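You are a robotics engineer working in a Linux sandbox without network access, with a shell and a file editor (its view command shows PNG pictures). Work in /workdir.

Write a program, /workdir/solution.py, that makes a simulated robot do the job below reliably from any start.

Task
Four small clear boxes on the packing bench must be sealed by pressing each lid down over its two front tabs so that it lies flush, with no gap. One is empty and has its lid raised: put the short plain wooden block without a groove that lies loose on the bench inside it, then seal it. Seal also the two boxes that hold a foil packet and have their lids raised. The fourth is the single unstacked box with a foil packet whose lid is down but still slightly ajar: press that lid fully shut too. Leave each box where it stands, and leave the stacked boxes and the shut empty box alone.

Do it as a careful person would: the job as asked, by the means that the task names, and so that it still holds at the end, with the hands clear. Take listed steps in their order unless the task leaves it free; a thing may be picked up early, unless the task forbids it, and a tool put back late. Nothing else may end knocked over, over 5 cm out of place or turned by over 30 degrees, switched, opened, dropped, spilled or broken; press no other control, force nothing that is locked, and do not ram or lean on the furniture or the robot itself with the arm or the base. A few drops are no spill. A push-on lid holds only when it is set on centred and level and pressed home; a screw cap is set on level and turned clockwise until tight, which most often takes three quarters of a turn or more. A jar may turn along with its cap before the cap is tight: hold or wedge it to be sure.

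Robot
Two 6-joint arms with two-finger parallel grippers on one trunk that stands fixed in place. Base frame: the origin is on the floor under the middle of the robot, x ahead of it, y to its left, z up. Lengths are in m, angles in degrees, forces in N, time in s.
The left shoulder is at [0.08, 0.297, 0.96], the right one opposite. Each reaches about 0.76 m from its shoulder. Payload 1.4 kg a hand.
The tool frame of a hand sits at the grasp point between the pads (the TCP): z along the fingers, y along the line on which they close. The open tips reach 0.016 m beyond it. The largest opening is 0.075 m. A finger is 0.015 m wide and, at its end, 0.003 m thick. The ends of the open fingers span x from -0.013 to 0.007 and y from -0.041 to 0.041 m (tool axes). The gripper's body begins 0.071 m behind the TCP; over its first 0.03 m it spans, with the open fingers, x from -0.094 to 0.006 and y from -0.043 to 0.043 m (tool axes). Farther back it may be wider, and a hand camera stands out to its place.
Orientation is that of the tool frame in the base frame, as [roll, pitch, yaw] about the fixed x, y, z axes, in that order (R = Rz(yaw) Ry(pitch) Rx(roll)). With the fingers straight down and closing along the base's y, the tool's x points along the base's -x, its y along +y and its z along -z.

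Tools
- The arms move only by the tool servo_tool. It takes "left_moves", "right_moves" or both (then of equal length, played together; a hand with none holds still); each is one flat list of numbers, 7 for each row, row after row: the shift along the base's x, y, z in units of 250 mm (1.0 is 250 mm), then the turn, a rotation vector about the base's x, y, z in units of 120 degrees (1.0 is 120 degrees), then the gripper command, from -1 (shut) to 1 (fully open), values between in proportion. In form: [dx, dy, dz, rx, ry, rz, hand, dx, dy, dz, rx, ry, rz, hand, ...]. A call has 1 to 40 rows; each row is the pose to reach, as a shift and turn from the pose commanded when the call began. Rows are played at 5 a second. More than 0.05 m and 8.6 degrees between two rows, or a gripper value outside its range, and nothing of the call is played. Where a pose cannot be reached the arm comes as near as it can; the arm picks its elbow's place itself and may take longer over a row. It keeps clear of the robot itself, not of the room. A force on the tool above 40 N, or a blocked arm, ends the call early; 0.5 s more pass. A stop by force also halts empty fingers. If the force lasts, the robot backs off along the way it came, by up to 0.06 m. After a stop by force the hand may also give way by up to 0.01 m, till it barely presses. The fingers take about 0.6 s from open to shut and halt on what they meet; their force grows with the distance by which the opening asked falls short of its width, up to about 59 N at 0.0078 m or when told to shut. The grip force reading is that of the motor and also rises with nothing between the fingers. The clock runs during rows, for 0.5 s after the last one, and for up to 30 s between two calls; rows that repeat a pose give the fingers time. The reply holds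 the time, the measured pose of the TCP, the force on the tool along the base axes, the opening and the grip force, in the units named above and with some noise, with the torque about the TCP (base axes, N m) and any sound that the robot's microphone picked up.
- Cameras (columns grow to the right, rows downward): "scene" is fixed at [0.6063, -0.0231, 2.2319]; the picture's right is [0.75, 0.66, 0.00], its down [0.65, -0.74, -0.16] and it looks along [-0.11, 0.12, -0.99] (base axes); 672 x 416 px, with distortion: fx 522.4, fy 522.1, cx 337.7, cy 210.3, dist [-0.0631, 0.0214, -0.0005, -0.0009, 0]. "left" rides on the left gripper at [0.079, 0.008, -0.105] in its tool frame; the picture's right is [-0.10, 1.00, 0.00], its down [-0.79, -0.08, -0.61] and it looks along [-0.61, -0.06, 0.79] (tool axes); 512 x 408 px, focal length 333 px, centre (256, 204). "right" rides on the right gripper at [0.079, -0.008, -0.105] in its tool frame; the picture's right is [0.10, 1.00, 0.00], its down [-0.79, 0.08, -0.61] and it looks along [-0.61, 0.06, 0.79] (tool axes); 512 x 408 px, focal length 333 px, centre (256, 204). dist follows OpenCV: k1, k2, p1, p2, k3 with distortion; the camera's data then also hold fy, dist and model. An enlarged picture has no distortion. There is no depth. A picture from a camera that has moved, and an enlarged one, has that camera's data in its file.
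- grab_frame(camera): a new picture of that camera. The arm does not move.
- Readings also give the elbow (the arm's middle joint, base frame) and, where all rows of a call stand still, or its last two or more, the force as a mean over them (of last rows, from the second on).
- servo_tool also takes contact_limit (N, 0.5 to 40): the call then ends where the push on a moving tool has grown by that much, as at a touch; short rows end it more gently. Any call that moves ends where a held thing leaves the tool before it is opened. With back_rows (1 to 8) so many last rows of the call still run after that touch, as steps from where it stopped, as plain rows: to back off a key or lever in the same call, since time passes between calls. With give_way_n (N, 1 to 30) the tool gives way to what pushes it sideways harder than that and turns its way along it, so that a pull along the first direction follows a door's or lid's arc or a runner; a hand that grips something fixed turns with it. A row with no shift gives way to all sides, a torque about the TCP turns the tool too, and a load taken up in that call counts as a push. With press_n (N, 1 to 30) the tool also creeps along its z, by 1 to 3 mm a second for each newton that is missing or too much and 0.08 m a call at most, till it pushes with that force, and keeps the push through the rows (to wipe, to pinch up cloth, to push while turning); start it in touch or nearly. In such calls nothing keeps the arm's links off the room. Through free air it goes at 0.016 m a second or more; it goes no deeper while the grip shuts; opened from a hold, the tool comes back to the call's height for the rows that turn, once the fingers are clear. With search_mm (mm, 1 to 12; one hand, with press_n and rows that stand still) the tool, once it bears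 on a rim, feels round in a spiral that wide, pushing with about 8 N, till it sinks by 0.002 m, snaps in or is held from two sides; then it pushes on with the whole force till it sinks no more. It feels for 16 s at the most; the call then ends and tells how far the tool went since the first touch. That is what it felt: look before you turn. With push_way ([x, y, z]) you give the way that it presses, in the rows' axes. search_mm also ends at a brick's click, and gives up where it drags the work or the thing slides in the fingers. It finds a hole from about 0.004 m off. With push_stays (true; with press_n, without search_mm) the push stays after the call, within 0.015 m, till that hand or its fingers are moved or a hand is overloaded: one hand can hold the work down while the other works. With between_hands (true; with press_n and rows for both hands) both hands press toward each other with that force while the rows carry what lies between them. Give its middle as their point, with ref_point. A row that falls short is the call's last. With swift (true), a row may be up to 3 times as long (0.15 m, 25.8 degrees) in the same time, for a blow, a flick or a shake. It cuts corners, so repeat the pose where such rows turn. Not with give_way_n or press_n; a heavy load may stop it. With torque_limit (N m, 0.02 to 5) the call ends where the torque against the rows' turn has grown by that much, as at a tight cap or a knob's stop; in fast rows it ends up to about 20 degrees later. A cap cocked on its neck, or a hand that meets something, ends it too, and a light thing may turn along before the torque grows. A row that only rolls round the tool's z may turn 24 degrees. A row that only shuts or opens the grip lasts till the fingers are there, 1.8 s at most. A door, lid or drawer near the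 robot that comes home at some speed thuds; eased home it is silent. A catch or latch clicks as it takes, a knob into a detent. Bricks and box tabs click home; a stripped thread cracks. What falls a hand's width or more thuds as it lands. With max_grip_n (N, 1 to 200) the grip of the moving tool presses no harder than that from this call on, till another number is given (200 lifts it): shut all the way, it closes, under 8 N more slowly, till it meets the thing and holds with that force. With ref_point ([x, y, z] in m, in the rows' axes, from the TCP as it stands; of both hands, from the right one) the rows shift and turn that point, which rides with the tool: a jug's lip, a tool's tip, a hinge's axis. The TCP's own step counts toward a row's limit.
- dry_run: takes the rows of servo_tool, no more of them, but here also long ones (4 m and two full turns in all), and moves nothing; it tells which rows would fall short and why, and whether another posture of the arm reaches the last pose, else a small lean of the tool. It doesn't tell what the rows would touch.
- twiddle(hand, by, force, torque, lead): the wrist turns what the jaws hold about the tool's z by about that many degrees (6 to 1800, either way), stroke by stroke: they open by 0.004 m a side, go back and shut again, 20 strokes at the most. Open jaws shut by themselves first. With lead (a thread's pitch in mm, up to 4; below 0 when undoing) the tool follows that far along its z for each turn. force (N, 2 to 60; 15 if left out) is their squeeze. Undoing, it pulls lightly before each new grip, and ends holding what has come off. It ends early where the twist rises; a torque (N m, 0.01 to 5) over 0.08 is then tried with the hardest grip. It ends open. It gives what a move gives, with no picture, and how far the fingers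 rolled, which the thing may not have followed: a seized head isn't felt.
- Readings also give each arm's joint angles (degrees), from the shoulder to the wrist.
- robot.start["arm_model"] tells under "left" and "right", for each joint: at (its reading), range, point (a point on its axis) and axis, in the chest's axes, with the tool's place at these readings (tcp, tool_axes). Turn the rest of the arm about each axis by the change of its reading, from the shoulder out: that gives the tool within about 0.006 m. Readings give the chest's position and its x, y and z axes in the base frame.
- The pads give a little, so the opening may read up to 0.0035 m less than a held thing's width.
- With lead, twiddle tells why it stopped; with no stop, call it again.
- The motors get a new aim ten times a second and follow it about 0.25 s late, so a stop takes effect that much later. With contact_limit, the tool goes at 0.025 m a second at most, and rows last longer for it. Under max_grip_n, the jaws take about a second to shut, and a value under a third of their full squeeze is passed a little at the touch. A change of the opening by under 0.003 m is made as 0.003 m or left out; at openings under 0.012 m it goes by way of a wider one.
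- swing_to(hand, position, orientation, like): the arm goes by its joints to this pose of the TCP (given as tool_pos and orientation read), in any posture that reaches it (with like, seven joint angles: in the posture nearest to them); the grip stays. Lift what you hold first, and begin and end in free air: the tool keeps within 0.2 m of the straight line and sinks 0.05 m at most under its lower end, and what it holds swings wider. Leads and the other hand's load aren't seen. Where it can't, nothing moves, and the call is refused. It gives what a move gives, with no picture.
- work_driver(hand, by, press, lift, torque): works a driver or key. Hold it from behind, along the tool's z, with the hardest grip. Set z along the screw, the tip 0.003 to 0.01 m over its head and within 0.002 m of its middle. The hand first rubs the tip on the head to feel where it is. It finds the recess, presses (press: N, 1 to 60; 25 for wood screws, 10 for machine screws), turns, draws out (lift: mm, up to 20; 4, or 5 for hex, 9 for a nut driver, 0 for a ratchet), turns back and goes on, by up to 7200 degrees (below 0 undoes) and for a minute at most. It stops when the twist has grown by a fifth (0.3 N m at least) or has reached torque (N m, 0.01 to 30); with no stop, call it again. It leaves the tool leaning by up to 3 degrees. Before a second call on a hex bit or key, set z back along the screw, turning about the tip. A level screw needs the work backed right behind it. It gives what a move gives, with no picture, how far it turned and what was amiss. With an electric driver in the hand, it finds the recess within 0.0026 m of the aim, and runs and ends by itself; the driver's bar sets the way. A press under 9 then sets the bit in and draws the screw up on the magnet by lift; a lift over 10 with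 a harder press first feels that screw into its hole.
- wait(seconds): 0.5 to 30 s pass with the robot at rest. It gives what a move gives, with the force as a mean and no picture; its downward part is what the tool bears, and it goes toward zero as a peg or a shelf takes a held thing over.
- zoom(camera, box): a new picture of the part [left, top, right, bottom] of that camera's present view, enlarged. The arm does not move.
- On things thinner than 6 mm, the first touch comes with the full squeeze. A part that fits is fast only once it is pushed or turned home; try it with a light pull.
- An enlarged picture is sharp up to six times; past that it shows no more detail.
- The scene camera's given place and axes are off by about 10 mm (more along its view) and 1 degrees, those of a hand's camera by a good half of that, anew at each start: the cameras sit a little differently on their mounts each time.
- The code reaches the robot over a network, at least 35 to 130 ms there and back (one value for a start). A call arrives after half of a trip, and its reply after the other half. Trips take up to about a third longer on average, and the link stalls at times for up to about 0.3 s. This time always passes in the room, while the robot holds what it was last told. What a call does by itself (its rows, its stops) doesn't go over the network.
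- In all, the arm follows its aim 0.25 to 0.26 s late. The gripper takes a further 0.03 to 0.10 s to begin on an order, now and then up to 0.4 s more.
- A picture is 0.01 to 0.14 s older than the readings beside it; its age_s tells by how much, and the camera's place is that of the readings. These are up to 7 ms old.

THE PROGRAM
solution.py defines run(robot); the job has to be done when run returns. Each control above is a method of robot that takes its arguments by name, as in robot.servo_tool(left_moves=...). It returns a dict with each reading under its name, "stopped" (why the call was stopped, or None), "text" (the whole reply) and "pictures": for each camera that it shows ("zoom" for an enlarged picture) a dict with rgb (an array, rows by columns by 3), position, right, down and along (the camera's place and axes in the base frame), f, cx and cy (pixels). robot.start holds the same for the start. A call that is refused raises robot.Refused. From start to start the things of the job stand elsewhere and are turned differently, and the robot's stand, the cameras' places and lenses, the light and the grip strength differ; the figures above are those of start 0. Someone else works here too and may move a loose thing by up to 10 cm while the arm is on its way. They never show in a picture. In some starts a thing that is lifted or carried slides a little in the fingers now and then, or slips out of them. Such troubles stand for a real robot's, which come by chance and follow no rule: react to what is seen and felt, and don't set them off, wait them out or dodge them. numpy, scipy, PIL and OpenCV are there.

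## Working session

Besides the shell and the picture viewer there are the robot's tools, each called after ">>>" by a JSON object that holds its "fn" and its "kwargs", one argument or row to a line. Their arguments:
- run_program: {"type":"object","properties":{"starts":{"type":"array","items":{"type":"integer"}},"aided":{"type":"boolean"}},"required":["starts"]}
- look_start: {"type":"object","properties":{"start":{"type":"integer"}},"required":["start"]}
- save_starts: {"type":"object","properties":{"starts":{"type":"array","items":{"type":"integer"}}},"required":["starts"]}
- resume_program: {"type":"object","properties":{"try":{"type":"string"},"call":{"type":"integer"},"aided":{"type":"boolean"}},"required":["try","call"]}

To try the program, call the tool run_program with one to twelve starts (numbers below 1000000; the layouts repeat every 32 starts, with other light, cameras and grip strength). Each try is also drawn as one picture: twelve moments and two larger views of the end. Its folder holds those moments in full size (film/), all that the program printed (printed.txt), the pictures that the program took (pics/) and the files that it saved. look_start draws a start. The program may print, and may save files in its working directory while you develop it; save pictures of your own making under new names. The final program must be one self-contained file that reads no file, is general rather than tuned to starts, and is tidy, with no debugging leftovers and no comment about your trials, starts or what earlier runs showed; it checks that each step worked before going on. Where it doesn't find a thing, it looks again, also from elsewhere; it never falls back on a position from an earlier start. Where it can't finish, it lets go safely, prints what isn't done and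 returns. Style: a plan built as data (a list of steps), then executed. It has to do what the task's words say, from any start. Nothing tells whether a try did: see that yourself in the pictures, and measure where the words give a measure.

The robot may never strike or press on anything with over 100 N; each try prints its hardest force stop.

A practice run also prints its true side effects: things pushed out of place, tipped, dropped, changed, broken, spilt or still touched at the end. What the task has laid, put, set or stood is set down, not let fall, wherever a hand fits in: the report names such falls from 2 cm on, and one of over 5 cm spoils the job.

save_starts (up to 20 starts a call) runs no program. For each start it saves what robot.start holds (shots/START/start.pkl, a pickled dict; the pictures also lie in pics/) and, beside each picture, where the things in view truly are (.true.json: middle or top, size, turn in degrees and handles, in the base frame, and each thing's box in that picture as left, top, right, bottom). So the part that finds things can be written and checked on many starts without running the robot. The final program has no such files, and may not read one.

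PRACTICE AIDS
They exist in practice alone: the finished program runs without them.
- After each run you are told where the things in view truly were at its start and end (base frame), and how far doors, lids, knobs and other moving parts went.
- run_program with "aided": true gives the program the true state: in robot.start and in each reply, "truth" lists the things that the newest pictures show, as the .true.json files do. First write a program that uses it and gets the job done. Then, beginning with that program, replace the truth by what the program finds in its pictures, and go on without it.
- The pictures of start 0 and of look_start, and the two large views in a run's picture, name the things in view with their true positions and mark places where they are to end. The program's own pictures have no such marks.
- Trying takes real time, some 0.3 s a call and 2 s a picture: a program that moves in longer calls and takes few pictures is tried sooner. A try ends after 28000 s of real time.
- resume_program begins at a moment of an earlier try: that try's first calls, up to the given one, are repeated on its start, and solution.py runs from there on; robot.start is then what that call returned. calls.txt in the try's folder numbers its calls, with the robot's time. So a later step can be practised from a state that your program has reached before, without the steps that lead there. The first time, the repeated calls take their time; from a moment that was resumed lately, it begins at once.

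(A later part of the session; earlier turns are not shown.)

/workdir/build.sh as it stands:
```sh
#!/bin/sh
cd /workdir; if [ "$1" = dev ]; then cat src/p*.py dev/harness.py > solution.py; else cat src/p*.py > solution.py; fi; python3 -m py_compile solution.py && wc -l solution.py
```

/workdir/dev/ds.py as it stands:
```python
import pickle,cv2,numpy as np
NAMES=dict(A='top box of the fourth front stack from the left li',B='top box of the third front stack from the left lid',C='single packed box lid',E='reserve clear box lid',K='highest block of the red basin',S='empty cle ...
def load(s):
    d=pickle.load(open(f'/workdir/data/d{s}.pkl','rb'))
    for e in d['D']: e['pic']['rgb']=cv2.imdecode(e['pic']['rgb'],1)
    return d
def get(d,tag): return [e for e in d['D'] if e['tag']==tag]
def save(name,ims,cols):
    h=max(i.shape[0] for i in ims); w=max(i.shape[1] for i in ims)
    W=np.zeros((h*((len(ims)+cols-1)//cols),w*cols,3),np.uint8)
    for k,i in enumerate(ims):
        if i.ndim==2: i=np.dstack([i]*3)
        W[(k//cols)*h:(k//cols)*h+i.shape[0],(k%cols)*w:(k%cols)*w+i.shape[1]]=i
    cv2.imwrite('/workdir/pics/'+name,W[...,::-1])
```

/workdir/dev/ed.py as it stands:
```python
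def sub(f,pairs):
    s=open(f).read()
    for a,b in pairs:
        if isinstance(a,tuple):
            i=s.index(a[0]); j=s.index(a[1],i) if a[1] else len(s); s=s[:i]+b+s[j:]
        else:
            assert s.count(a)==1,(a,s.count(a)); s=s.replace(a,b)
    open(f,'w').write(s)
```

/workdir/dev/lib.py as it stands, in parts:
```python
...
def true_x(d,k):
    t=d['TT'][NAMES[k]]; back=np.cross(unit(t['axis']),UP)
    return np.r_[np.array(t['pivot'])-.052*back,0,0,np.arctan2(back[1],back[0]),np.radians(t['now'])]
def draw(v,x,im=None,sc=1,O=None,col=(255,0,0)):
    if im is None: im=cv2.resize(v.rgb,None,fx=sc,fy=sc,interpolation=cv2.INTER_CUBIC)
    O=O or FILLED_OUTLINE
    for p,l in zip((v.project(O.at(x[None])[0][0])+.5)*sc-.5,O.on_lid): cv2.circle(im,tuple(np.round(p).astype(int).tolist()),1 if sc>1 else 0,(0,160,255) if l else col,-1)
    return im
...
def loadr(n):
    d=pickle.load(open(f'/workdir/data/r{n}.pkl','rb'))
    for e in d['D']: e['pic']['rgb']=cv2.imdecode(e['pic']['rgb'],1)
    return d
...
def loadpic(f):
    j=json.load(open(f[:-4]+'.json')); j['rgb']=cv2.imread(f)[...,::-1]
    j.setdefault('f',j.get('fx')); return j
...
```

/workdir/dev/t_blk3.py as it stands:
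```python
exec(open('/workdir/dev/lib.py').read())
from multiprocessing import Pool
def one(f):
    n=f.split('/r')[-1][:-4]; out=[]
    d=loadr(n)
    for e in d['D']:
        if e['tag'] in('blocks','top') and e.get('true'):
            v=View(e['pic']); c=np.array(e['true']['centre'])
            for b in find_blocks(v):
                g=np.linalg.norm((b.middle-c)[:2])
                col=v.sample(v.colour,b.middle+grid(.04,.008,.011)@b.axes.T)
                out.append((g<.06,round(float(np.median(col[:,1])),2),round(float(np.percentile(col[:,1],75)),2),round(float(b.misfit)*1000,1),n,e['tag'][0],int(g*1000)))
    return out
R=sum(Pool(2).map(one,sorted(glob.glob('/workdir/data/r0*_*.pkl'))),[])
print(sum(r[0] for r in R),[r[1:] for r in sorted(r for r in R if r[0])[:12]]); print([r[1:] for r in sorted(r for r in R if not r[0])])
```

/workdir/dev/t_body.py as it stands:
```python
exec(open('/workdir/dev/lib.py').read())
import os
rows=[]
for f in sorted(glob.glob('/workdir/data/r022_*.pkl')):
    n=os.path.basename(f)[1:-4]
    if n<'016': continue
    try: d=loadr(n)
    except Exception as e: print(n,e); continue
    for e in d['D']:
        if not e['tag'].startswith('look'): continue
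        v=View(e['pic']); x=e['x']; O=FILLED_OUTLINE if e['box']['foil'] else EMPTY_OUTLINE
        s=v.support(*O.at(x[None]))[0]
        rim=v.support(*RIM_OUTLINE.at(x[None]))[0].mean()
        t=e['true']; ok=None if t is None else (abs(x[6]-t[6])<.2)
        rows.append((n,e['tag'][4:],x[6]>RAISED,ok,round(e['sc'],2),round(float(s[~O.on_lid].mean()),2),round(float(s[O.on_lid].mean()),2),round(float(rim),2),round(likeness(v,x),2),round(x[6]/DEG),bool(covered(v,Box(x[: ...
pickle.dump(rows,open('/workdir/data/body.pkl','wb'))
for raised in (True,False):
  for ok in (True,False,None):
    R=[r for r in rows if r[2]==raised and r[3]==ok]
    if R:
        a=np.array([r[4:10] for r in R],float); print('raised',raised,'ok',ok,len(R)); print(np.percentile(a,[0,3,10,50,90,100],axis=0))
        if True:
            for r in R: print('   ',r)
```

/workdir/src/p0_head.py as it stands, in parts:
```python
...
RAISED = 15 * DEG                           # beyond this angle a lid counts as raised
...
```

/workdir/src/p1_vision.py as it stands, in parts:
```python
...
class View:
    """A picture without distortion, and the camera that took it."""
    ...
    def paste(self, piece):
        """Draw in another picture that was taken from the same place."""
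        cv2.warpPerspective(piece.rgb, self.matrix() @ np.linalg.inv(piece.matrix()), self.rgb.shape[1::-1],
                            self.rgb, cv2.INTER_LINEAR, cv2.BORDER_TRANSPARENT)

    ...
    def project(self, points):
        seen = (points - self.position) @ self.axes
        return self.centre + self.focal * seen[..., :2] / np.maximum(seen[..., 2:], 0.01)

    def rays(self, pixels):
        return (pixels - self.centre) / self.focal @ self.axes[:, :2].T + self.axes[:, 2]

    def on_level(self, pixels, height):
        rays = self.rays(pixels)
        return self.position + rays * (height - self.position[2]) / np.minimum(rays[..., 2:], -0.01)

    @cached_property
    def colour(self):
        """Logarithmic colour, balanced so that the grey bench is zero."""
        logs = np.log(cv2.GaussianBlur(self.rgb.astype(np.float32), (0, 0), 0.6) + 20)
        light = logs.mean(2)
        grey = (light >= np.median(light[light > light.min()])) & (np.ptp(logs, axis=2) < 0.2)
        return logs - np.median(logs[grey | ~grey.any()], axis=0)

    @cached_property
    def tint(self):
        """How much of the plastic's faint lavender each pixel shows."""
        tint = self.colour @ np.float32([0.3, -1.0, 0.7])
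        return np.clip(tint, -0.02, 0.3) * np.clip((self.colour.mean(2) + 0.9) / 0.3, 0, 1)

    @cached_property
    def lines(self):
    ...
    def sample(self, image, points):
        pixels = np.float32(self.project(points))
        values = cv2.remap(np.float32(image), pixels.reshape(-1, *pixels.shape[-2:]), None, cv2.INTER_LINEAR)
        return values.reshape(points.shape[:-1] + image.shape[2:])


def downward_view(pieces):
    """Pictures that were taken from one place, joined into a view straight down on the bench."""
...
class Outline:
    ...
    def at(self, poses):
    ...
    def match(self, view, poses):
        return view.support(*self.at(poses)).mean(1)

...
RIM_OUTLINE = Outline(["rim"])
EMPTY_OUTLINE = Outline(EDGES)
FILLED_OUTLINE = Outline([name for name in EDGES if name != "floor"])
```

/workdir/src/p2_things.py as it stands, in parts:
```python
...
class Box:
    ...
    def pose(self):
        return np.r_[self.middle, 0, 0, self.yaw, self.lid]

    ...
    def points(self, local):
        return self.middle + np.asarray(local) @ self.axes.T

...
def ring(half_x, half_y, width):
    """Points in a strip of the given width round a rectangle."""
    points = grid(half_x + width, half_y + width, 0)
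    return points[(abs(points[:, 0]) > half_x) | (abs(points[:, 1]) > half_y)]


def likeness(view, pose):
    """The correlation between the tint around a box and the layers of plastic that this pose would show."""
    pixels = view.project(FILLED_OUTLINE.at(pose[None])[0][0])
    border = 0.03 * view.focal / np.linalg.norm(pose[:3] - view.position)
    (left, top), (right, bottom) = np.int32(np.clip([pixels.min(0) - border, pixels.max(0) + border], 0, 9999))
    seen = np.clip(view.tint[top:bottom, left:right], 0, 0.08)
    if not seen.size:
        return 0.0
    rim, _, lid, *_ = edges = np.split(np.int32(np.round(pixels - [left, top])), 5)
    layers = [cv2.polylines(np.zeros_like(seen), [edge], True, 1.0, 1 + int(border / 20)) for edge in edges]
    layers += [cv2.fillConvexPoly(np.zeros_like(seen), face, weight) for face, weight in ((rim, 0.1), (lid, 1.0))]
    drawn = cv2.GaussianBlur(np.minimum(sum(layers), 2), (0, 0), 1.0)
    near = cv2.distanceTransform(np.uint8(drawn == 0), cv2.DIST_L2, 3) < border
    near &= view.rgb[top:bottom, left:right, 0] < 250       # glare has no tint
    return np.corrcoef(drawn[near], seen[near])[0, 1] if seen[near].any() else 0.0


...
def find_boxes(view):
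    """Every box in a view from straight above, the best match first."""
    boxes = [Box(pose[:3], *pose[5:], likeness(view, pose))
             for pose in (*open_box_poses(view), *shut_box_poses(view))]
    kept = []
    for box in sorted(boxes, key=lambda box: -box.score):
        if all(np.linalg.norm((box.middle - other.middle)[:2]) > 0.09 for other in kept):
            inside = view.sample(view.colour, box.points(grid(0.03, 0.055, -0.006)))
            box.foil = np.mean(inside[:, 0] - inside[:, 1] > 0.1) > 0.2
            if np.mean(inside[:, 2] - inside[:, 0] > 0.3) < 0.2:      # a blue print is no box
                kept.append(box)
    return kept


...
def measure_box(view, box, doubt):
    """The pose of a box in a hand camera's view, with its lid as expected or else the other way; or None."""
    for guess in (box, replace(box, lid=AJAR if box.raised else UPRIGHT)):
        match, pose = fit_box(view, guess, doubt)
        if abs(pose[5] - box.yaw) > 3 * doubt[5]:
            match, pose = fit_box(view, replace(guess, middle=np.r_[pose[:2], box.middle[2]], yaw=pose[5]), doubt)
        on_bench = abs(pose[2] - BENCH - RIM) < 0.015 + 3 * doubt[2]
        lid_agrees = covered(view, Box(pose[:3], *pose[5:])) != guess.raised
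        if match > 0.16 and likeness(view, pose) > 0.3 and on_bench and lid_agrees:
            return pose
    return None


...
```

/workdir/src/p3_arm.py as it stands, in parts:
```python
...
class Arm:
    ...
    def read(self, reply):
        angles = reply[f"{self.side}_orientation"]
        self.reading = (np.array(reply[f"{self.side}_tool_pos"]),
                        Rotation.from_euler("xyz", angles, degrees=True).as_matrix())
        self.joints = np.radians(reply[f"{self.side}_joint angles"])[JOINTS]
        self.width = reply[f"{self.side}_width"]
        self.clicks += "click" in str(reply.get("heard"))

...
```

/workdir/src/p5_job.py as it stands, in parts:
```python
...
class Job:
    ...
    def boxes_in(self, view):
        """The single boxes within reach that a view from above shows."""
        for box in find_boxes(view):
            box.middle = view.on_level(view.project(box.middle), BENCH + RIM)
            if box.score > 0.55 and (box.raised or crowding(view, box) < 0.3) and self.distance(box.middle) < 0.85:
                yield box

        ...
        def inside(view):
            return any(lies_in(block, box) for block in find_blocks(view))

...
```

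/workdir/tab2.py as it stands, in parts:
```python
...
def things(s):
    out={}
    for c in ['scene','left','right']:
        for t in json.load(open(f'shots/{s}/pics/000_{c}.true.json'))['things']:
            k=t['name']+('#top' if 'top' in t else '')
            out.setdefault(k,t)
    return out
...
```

View /tmp/fb.png

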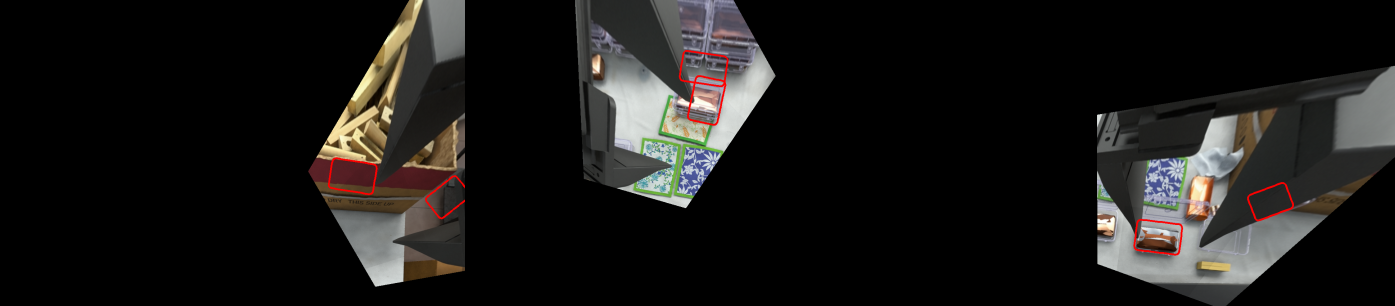

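```bash
cd /workdir && cat > dev/t_m.py <<'E'
exec(open('/workdir/dev/lib.py').read())
from tab2 import things
from multiprocessing import Pool
def one(f):
    s=int(f.split('/')[-1][:-4]); v=View(pickle.load(open(f,'rb'))); d=dict(TT=things(s%32)); T={k:true_x(d,k) for k in 'EABC'}; out=[]
    for b in find_boxes(v):
        k=[k for k in T if np.linalg.norm((T[k][:3]-b.middle)[:2])<.07]; k=k[0] if k else '?'
        g=np.median(v.sample(v.colour[...,1],RIM_OUTLINE.at(b.pose[None])[0][0]))
        if k=='C' and b.score<.74:
            c=v.project(b.middle); im=draw(v,b.pose,sc=2); t=cv2.cvtColor(cv2.resize(np.uint8(np.clip(v.tint/.08,0,1)*255),None,fx=2,fy=2),cv2.COLOR_GRAY2RGB)
            cv2.imwrite(f'/tmp/c_{s}.png',np.vstack([cv2.getRectSubPix(i,(360,300),(2*c[0],2*c[1])) for i in (im,t)])[...,::-1])
        if b.score>.4: out.append((k,round(float(g),2),round(float(b.score),2),s))
    return out
R=sum(Pool(2).map(one,sorted(glob.glob('/workdir/data/mos/*.pkl'))),[])
for k in 'EABC': print(sorted(r for r in R if r[0]==k)[:3])
print({int(f.split('/')[-1][:-4]) for f in glob.glob('/workdir/data/mos/*.pkl')}-{r[3] for r in R if r[0]=='E'})
P='/workdir/runs/025_start128029/pics/'
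for n,h in ((58,'right'),(45,'left'),(41,'left'),(37,'left')):
    v=View(loadpic(P+'%03d_%s.png'%(n,h))); v.paste(View(loadpic(P+'%03d_zoom.png'%(n+1)))); d=downward_view([v])
    print([(b.middle[:2],round(float(np.median(d.sample(d.colour[...,1],RIM_OUTLINE.at(b.pose[None])[0][0]))),2)) for b in find_boxes(d)[:2]])
cv2.imwrite('/tmp/fb.png',cv2.resize(np.hstack([cv2.imread(f) for f in sorted(glob.glob('/tmp/c_*.png'))]),None,fx=.75,fy=.75,interpolation=cv2.INTER_AREA)); print(sorted(glob.glob('/tmp/c_*.png')))
E
rm -f /tmp/c_*.png; python dev/t_m.py
```

```text
[('E', -0.18, 0.83, 67), ('E', -0.16, 0.9, 53), ('E', -0.14, 0.93, 3)]
[('A', -0.16, 0.77, 67), ('A', -0.15, 0.83, 320020), ('A', -0.14, 0.87, 160006)]
[('B', -0.13, 0.88, 53), ('B', -0.13, 0.91, 3), ('B', -0.12, 0.88, 67)]
[('C', -0.22, 0.78, 40), ('C', -0.19, 0.77, 160006), ('C', -0.16, 0.89, 60)]
{9}
[(array([ 0.514, -0.376]), -0.55), (array([ 0.477, -0.743]), -0.54)]
[(array([ 0.767, -0.007]), -0.24), (array([0.874, 0.003]), -0.55)]
[(array([ 0.458, -0.397]), -1.03), (array([0.309, 0.039]), 0.1)]
[(array([0.359, 0.258]), 0.06), (array([0.496, 0.309]), -0.03)]
['/tmp/c_128029.png', '/tmp/c_32.png', '/tmp/c_53.png', '/tmp/c_56.png', '/tmp/c_63.png', '/tmp/c_78.png']
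```

View /tmp/fb.png

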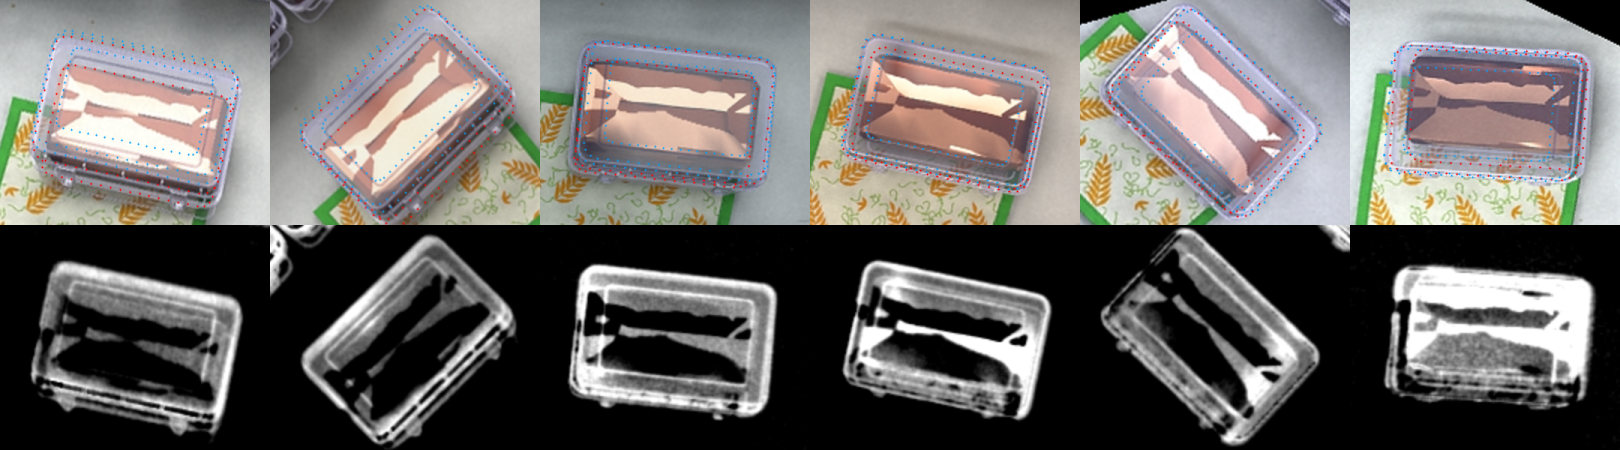

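```bash
cd /workdir && rm data/mos/9.pkl && python - <<'E'
exec(open('/workdir/dev/ed.py').read())
sub('/workdir/src/p2_things.py',[('''    near &= view.rgb[top:bottom, left:right, 0] < 250       # glare has no tint
''','''    near &= ~view.glare[top:bottom, left:right]
'''),
('''            if np.mean(inside[:, 2] - inside[:, 0] > 0.3) < 0.2:      # a blue print is no box
''','''            blue = np.mean(inside[:, 2] - inside[:, 0] > 0.3) > 0.2
            dark = np.median(view.sample(view.colour, box.points(ring(0.047, 0.071, 0.006)))[:, 1]) < -0.48
            if not (blue or dark):
''')])
sub('/workdir/src/p1_vision.py',[('''    @cached_property
    def lines(self):''','''    @cached_property
    def glare(self):
        """Where shining foil drowns the tint of any plastic over it."""
        red, _, blue = np.moveaxis(self.colour, -1, 0)
        return ((self.rgb[..., 0] > 250) | (red > 0.1)) & (red - blue > 0.04)

    @cached_property
    def lines(self):''')])
E
python dev/t_mos.py; sed -i "s/r022_\*/r02*_*/; s/if True:/if 0:/" dev/t_body.py; python dev/t_body.py | grep -A6 "ok True\|ok False" | awk '/raised/{printf "\n%s ",$0} /\[/{gsub(/[][]/,""); printf "%s ",$5}'
```

```text
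E 41 min [0.83 1.   0.   0.03 0.   0.27] max [0.94 1.   0.   0.11 0.12 0.66] worst [(0.83, 67), (0.85, 160006), (0.85, 320020), (0.86, 43)]
A 41 min [0.7  1.   0.54 0.32 0.   0.26] max [0.94 1.   0.94 0.69 0.21 0.59] worst [(0.7, 78), (0.76, 32), (0.78, 67), (0.81, 128029)]
B 41 min [0.8  1.   0.48 0.32 0.   0.31] max [0.94 1.   0.62 0.68 0.11 0.55] worst [(0.8, 64015), (0.81, 32), (0.85, 128029), (0.86, 57)]
C 41 min [0.69 0.   0.41 0.12 0.   0.68] max [0.92 0.   1.   0.27 0.17 0.8 ] worst [(0.69, 128029), (0.72, 32), (0.73, 78), (0.77, 56)]
S 36 min [0.77 0.   0.   0.03 0.   0.34] max [0.96 0.   0.   0.07 0.24 0.55] worst [(0.77, 32), (0.81, 128029), (0.83, 78), (0.85, 64015)]
[(0.49, False, 0.04, 0.19, 0.24, 0.38, 160006), (0.48, False, 0.06, 0.18, 0.25, 0.48, 55), (0.46, False, 0.04, 0.23, 0.19, 0.38, 12), (0.46, False, 0.04, 0.18, 0.27, 0.47, 3), (0.45, False, 0.04, 0.19, 0.26, 0.39, 48), (0.44, False, 0.05, 0.2, 0.24, 0.39, 86), (0.43, True, 0.0, 0.19, 0.48, 0.8, 62), (0.43, False, 0.0, 0.1, 0.29, 0.32, 60), (0.42, True, 0.0, 0.34, 0.32, 0.5, 32019), (0.42, True, 0.0, 0.14, 0.44, 0.82, 63), (0.41, False, 0.05, 0.21, 0.24, 0.39, 22), (0.41, False, 0.05, 0.18, 0.19, 0.42, 56)]

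raised True ok True 99 0.19 0.377 0.478 0.64 0.82 0.88 
raised True ok False 10 0.11 0.132 0.182 0.2 0.212 0.23 
raised False ok True 89 -0.18 -0.147 0.76 0.86 0.92 0.94 
raised False ok False 2 0.17 0.171 0.173 0.185 0.197 0.2 
```

```bash
cd /workdir && python - <<'E'
exec(open('/workdir/dev/ed.py').read())
sub('/workdir/src/p2_things.py',[('match > 0.16 and likeness(view, pose) > 0.3 and','match > 0.16 and match + likeness(view, pose) > 0.52 and')])
sub('/workdir/src/p5_job.py',[('box.score > 0.55','box.score > 0.48')])
E
./build.sh
```

```text
1394 solution.py
```

>>> {"fn": "save_starts", "kwargs": {
  "starts": [500000,500001,500002,500003,500004,500005,500006,500007,500008,500009,500010,500011,500012,500013,500014,500015,500016,500017,500018,500019]
}}

```text
shots/500000: start.pkl, pics/000_scene.true.json, pics/000_right.true.json, pics/000_left.true.json
shots/500001: start.pkl, pics/000_scene.true.json, pics/000_right.true.json, pics/000_left.true.json
shots/500002: start.pkl, pics/000_scene.true.json, pics/000_right.true.json, pics/000_left.true.json
shots/500003: start.pkl, pics/000_scene.true.json, pics/000_right.true.json, pics/000_left.true.json
shots/500004: start.pkl, pics/000_scene.true.json, pics/000_right.true.json, pics/000_left.true.json
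shots/500005: start.pkl, pics/000_scene.true.json, pics/000_right.true.json, pics/000_left.true.json
shots/500006: start.pkl, pics/000_scene.true.json, pics/000_right.true.json, pics/000_left.true.json
shots/500007: start.pkl, pics/000_scene.true.json, pics/000_right.true.json, pics/000_left.true.json
shots/500008: start.pkl, pics/000_scene.true.json, pics/000_right.true.json, pics/000_left.true.json
shots/500009: start.pkl, pics/000_scene.true.json, pics/000_right.true.json, pics/000_left.true.json
shots/500010: start.pkl, pics/000_scene.true.json, pics/000_right.true.json, pics/000_left.true.json
shots/500011: start.pkl, pics/000_scene.true.json, pics/000_right.true.json, pics/000_left.true.json
shots/500012: start.pkl, pics/000_scene.true.json, pics/000_right.true.json, pics/000_left.true.json
shots/500013: start.pkl, pics/000_scene.true.json, pics/000_right.true.json, pics/000_left.true.json
shots/500014: start.pkl, pics/000_scene.true.json, pics/000_right.true.json, pics/000_left.true.json
shots/500015: start.pkl, pics/000_scene.true.json, pics/000_right.true.json, pics/000_left.true.json
shots/500016: start.pkl, pics/000_scene.true.json, pics/000_right.true.json, pics/000_left.true.json
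shots/500017: start.pkl, pics/000_scene.true.json, pics/000_right.true.json, pics/000_left.true.json
shots/500018: start.pkl, pics/000_scene.true.json, pics/000_right.true.json, pics/000_left.true.json
shots/500019: start.pkl, pics/000_scene.true.json, pics/000_right.true.json, pics/000_left.true.json
```

>>> {"fn": "save_starts", "kwargs": {
  "starts": [500020,500021,500022,500023,500024,500025,500026,500027,500028,500029,500030,500031,500032,500033,500034,500035,500036,500037,500038,500039]
}}

```text
shots/500020: start.pkl, pics/000_scene.true.json, pics/000_right.true.json, pics/000_left.true.json
shots/500021: start.pkl, pics/000_scene.true.json, pics/000_right.true.json, pics/000_left.true.json
shots/500022: start.pkl, pics/000_scene.true.json, pics/000_right.true.json, pics/000_left.true.json
shots/500023: start.pkl, pics/000_scene.true.json, pics/000_right.true.json, pics/000_left.true.json
shots/500024: start.pkl, pics/000_scene.true.json, pics/000_right.true.json, pics/000_left.true.json
shots/500025: start.pkl, pics/000_scene.true.json, pics/000_right.true.json, pics/000_left.true.json
shots/500026: start.pkl, pics/000_scene.true.json, pics/000_right.true.json, pics/000_left.true.json
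shots/500027: start.pkl, pics/000_scene.true.json, pics/000_right.true.json, pics/000_left.true.json
shots/500028: start.pkl, pics/000_scene.true.json, pics/000_right.true.json, pics/000_left.true.json
shots/500029: start.pkl, pics/000_scene.true.json, pics/000_right.true.json, pics/000_left.true.json
shots/500030: start.pkl, pics/000_scene.true.json, pics/000_right.true.json, pics/000_left.true.json
shots/500031: start.pkl, pics/000_scene.true.json, pics/000_right.true.json, pics/000_left.true.json
shots/500032: start.pkl, pics/000_scene.true.json, pics/000_right.true.json, pics/000_left.true.json
shots/500033: start.pkl, pics/000_scene.true.json, pics/000_right.true.json, pics/000_left.true.json
shots/500034: start.pkl, pics/000_scene.true.json, pics/000_right.true.json, pics/000_left.true.json
shots/500035: start.pkl, pics/000_scene.true.json, pics/000_right.true.json, pics/000_left.true.json
shots/500036: start.pkl, pics/000_scene.true.json, pics/000_right.true.json, pics/000_left.true.json
shots/500037: start.pkl, pics/000_scene.true.json, pics/000_right.true.json, pics/000_left.true.json
shots/500038: start.pkl, pics/000_scene.true.json, pics/000_right.true.json, pics/000_left.true.json
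shots/500039: start.pkl, pics/000_scene.true.json, pics/000_right.true.json, pics/000_left.true.json
```

>>> {"fn": "save_starts", "kwargs": {
  "starts": [500040,500041,500042,500043,500044,500045,500046,500047,500048,500049,500050,500051,500052,500053,500054,500055,500056,500057,500058,500059]
}}

```text
shots/500040: start.pkl, pics/000_scene.true.json, pics/000_right.true.json, pics/000_left.true.json
shots/500041: start.pkl, pics/000_scene.true.json, pics/000_right.true.json, pics/000_left.true.json
shots/500042: start.pkl, pics/000_scene.true.json, pics/000_right.true.json, pics/000_left.true.json
shots/500043: start.pkl, pics/000_scene.true.json, pics/000_right.true.json, pics/000_left.true.json
shots/500044: start.pkl, pics/000_scene.true.json, pics/000_right.true.json, pics/000_left.true.json
shots/500045: start.pkl, pics/000_scene.true.json, pics/000_right.true.json, pics/000_left.true.json
shots/500046: start.pkl, pics/000_scene.true.json, pics/000_right.true.json, pics/000_left.true.json
shots/500047: start.pkl, pics/000_scene.true.json, pics/000_right.true.json, pics/000_left.true.json
shots/500048: start.pkl, pics/000_scene.true.json, pics/000_right.true.json, pics/000_left.true.json
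shots/500049: start.pkl, pics/000_scene.true.json, pics/000_right.true.json, pics/000_left.true.json
shots/500050: start.pkl, pics/000_scene.true.json, pics/000_right.true.json, pics/000_left.true.json
shots/500051: start.pkl, pics/000_scene.true.json, pics/000_right.true.json, pics/000_left.true.json
shots/500052: start.pkl, pics/000_scene.true.json, pics/000_right.true.json, pics/000_left.true.json
shots/500053: start.pkl, pics/000_scene.true.json, pics/000_right.true.json, pics/000_left.true.json
shots/500054: start.pkl, pics/000_scene.true.json, pics/000_right.true.json, pics/000_left.true.json
shots/500055: start.pkl, pics/000_scene.true.json, pics/000_right.true.json, pics/000_left.true.json
shots/500056: start.pkl, pics/000_scene.true.json, pics/000_right.true.json, pics/000_left.true.json
shots/500057: start.pkl, pics/000_scene.true.json, pics/000_right.true.json, pics/000_left.true.json
shots/500058: start.pkl, pics/000_scene.true.json, pics/000_right.true.json, pics/000_left.true.json
shots/500059: start.pkl, pics/000_scene.true.json, pics/000_right.true.json, pics/000_left.true.json
```

>>> {"fn": "save_starts", "kwargs": {
  "starts": [500060,500061,500062,500063,500064,500065,500066,500067,500068,500069,500070,500071,500072,500073,500074,500075,500076,500077,500078,500079]
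}}

```text
shots/500060: start.pkl, pics/000_scene.true.json, pics/000_right.true.json, pics/000_left.true.json
shots/500061: start.pkl, pics/000_scene.true.json, pics/000_right.true.json, pics/000_left.true.json
shots/500062: start.pkl, pics/000_scene.true.json, pics/000_right.true.json, pics/000_left.true.json
shots/500063: start.pkl, pics/000_scene.true.json, pics/000_right.true.json, pics/000_left.true.json
shots/500064: start.pkl, pics/000_scene.true.json, pics/000_right.true.json, pics/000_left.true.json
shots/500065: start.pkl, pics/000_scene.true.json, pics/000_right.true.json, pics/000_left.true.json
shots/500066: start.pkl, pics/000_scene.true.json, pics/000_right.true.json, pics/000_left.true.json
shots/500067: start.pkl, pics/000_scene.true.json, pics/000_right.true.json, pics/000_left.true.json
shots/500068: start.pkl, pics/000_scene.true.json, pics/000_right.true.json, pics/000_left.true.json
shots/500069: start.pkl, pics/000_scene.true.json, pics/000_right.true.json, pics/000_left.true.json
shots/500070: start.pkl, pics/000_scene.true.json, pics/000_right.true.json, pics/000_left.true.json
shots/500071: start.pkl, pics/000_scene.true.json, pics/000_right.true.json, pics/000_left.true.json
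shots/500072: start.pkl, pics/000_scene.true.json, pics/000_right.true.json, pics/000_left.true.json
shots/500073: start.pkl, pics/000_scene.true.json, pics/000_right.true.json, pics/000_left.true.json
shots/500074: start.pkl, pics/000_scene.true.json, pics/000_right.true.json, pics/000_left.true.json
shots/500075: start.pkl, pics/000_scene.true.json, pics/000_right.true.json, pics/000_left.true.json
shots/500076: start.pkl, pics/000_scene.true.json, pics/000_right.true.json, pics/000_left.true.json
shots/500077: start.pkl, pics/000_scene.true.json, pics/000_right.true.json, pics/000_left.true.json
shots/500078: start.pkl, pics/000_scene.true.json, pics/000_right.true.json, pics/000_left.true.json
shots/500079: start.pkl, pics/000_scene.true.json, pics/000_right.true.json, pics/000_left.true.json
```

```bash
cd /workdir && cat > dev/t_light.py <<'E'
exec(open('/workdir/dev/lib.py').read())
import os
def stats(f):
    im=cv2.imread(f)[...,::-1].astype(np.float32); logs=np.log(im+20); L=logs.mean(2); g=(L>=np.median(L))&(np.ptp(logs,axis=2)<.2)
    g2=(L>=np.median(L))&(np.ptp(logs,axis=2)<.35)
    m=np.median(logs[g2],0); t=logs@np.float32([.3,-1,.7]); n=np.median(abs(t-cv2.blur(t,(5,5)))[g2])
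    sh=np.percentile(abs(cv2.Laplacian(L,-1)),99.5)
    return [np.exp(m[1])-20,m[0]-m[2],m[1]-(m[0]+m[2])/2,n*100,sh,g.sum()/g2.sum()]
names=['bright','R-B','G','noise','sharp','greyshare']
new={int(d.split('/')[-1]):d+'/pics/' for d in glob.glob('shots/5000*')}
old={int(d.split('start')[1].split('_')[0]):d+'/pics/' for d in glob.glob('runs/*_start*') if d>'runs/016' and os.path.exists(d+'/pics/000_scene.png')}
for cam in ('scene','right','left'):
    S=sorted(new); A=np.array([stats(new[s]+f'000_{cam}.png') for s in S]); O=np.array([stats(p+f'000_{cam}.png') for p in old.values()])
    for j,n in enumerate(names): print(cam,n,'run %.2f..%.2f'%(O[:,j].min(),O[:,j].max()),'new %.2f (%d) .. %.2f (%d)'%(A[:,j].min(),S[A[:,j].argmin()]%1000,A[:,j].max(),S[A[:,j].argmax()]%1000))
E
python dev/t_light.py
```

```text
scene bright run 121.00..213.00 new 121.00 (27) .. 197.00 (4)
scene R-B run -0.11..0.09 new -0.09 (46) .. 0.16 (64)
scene G run -0.04..0.02 new -0.04 (54) .. 0.02 (20)
scene noise run 0.29..0.73 new 0.27 (29) .. 0.72 (41)
scene sharp run 0.85..2.10 new 0.82 (28) .. 2.07 (24)
scene greyshare run 0.73..0.94 new 0.75 (13) .. 0.96 (76)
right bright run 84.00..190.00 new 83.00 (66) .. 204.00 (35)
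right R-B run -0.19..0.20 new -0.19 (7) .. 0.29 (0)
right G run -0.06..0.04 new -0.05 (32) .. 0.05 (11)
right noise run 0.25..0.77 new 0.18 (35) .. 0.67 (1)
right sharp run 0.28..1.88 new 0.26 (34) .. 3.34 (41)
right greyshare run 0.40..0.99 new 0.74 (7) .. 0.99 (16)
left bright run 106.00..210.00 new 103.00 (66) .. 216.00 (11)
left R-B run -0.15..0.15 new -0.10 (35) .. 0.11 (64)
left G run -0.03..0.03 new -0.05 (59) .. 0.02 (38)
left noise run 0.19..0.70 new 0.22 (13) .. 0.79 (66)
left sharp run 0.42..3.26 new 0.39 (5) .. 3.00 (0)
left greyshare run 0.87..0.99 new 0.94 (57) .. 0.99 (0)
```

```bash
cd /workdir && cat > dev/t_m.py <<'E'
exec(open('/workdir/dev/lib.py').read())
ims=[]
for s,c in ((0,'right'),(7,'right'),(66,'right'),(35,'right'),(11,'left'),(64,'scene')):
    v=View(loadpic(f'shots/{500000+s}/pics/000_{c}.png')); t=cv2.cvtColor(np.uint8(np.clip(v.tint/.08,0,1)*255),cv2.COLOR_GRAY2RGB)
    ims.append(np.vstack([cv2.resize(i,(250,200),interpolation=cv2.INTER_AREA) for i in (v.rgb,t)]))
cv2.imwrite('/tmp/fb.png',np.hstack(ims)[...,::-1])
E
python dev/t_m.py
```

```text
(no output)
```

View /tmp/fb.png

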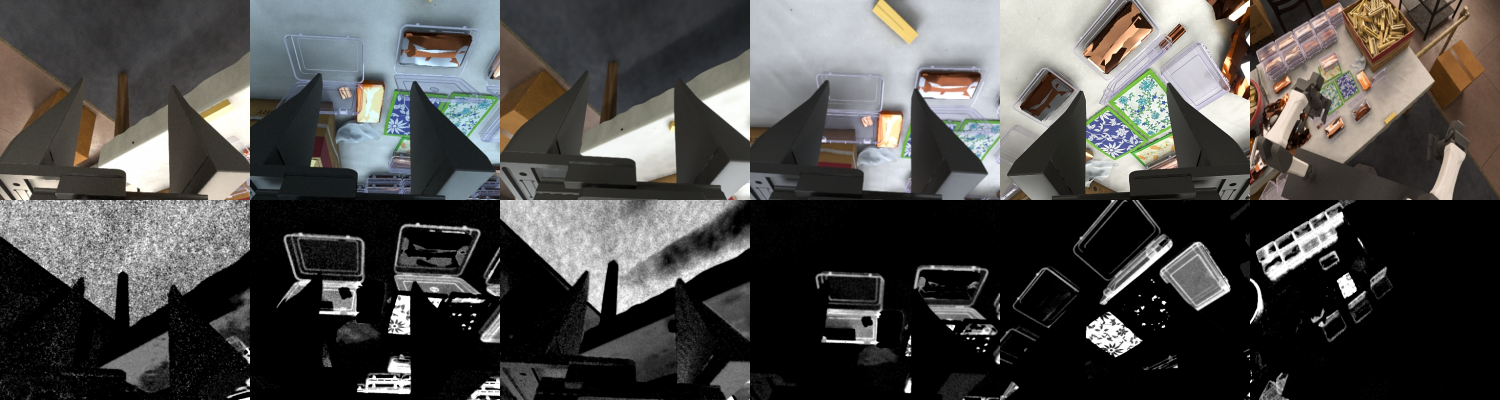

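```bash
cd /workdir && python - <<'E'
exec(open('/workdir/dev/ed.py').read())
sub('/workdir/src/p1_vision.py',[(('        grey = (light >=','\n    @cached_property\n    def tint'),'''        bright = light >= np.median(light[light > light.min()])
        for most_colour in (0.3, 0.17):
            grey = bright & (np.ptp(logs, axis=2) < most_colour)
            logs = logs - np.median(logs[grey | ~grey.any()], axis=0)
        return logs
''')])
E
python dev/t_mos.py | cut -c1-330; cat > dev/t_acc.py <<'E'
exec(open('/workdir/dev/lib.py').read())
R=[]
for f in sorted(glob.glob('/workdir/data/r0*_*.pkl')):
    n=f.split('/r')[-1][:-4]
    if n<'017' or n in('022_43','023_43'): continue
    for e in loadr(n)['D']:
        if e['tag'].startswith('look'):
            v=View(e['pic']); x=e['x']; O=FILLED_OUTLINE if e['box']['foil'] else EMPTY_OUTLINE; m=O.match(v,x[None])[0]
            R.append((x[6]>RAISED,m,m+likeness(v,x),np.median(v.sample(v.tint,Box(x[:3],*x[5:]).points(ring(.036,.06,.009))))))
R=np.array(R,float)
for r in (1,0): a=R[R[:,0]==r]; print(r,len(a),np.sort(a[:,1])[:4],np.sort(a[:,2])[:4],np.sort(a[:,3])[[0,1,2,-3,-2,-1]])
E
python dev/t_acc.py; python dev/t_blk3.py | cut -c1-200; ./build.sh
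```

```text
E 41 min [0.83 1.   0.   0.03 0.   0.27] max [0.94 1.   0.   0.11 0.12 0.66] worst [(0.83, 67), (0.84, 43), (0.85, 160006), (0.85, 320020)]
A 41 min [0.7  1.   0.54 0.32 0.   0.26] max [0.94 1.   0.94 0.69 0.21 0.59] worst [(0.7, 78), (0.77, 32), (0.78, 67), (0.81, 128029)]
B 41 min [0.8  1.   0.48 0.32 0.   0.31] max [0.94 1.   0.62 0.68 0.11 0.55] worst [(0.8, 64015), (0.81, 32), (0.85, 128029), (0.86, 57)]
C 41 min [0.69 0.   0.41 0.12 0.   0.68] max [0.92 0.   1.   0.27 0.17 0.8 ] worst [(0.69, 128029), (0.72, 32), (0.72, 78), (0.76, 43)]
S 36 min [0.78 0.   0.   0.03 0.   0.34] max [0.96 0.   0.   0.07 0.24 0.55] worst [(0.78, 32), (0.81, 128029), (0.83, 78), (0.85, 64015)]
[(0.49, False, 0.04, 0.19, 0.24, 0.38, 160006), (0.48, False, 0.06, 0.18, 0.25, 0.48, 55), (0.46, False, 0.04, 0.23, 0.19, 0.38, 12), (0.46, False, 0.04, 0.18, 0.27, 0.47, 3), (0.45, False, 0.04, 0.19, 0.25, 0.39, 48), (0.44, False, 0.05, 0.2, 0.24, 0.39, 86), (0.43, False, 0.0, 0.1, 0.29, 0.32, 60), (0.41, False, 0.05, 0.21, 0.
1 144 [0.149 0.27  0.272 0.306] [0.56  0.732 0.766 0.801] [-0.014 -0.013 -0.012  0.007  0.007  0.007]
0 125 [0.188 0.239 0.249 0.25 ] [0.348 1.001 1.041 1.063] [-0.014  0.032  0.038  0.079  0.081  0.085]
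282 [(-0.6, -0.32, 0.1, '014_25', 'b', 12), (-0.5, -0.13, 0.6, '014_3', 'b', 21), (-0.48, -0.12, 0.5, '014_3', 'b', 21), (-0.47, -0.15, 0.6, '014_3', 'b', 21), (-0.44, -0.1, 0.5, '014_3', 'b', 21), (-
[(-0.35, 0.0, 1.1, '016_31', 't', 628), (0.36, 0.37, 1.2, '014_22', 'b', 169)]
1397 solution.py
```

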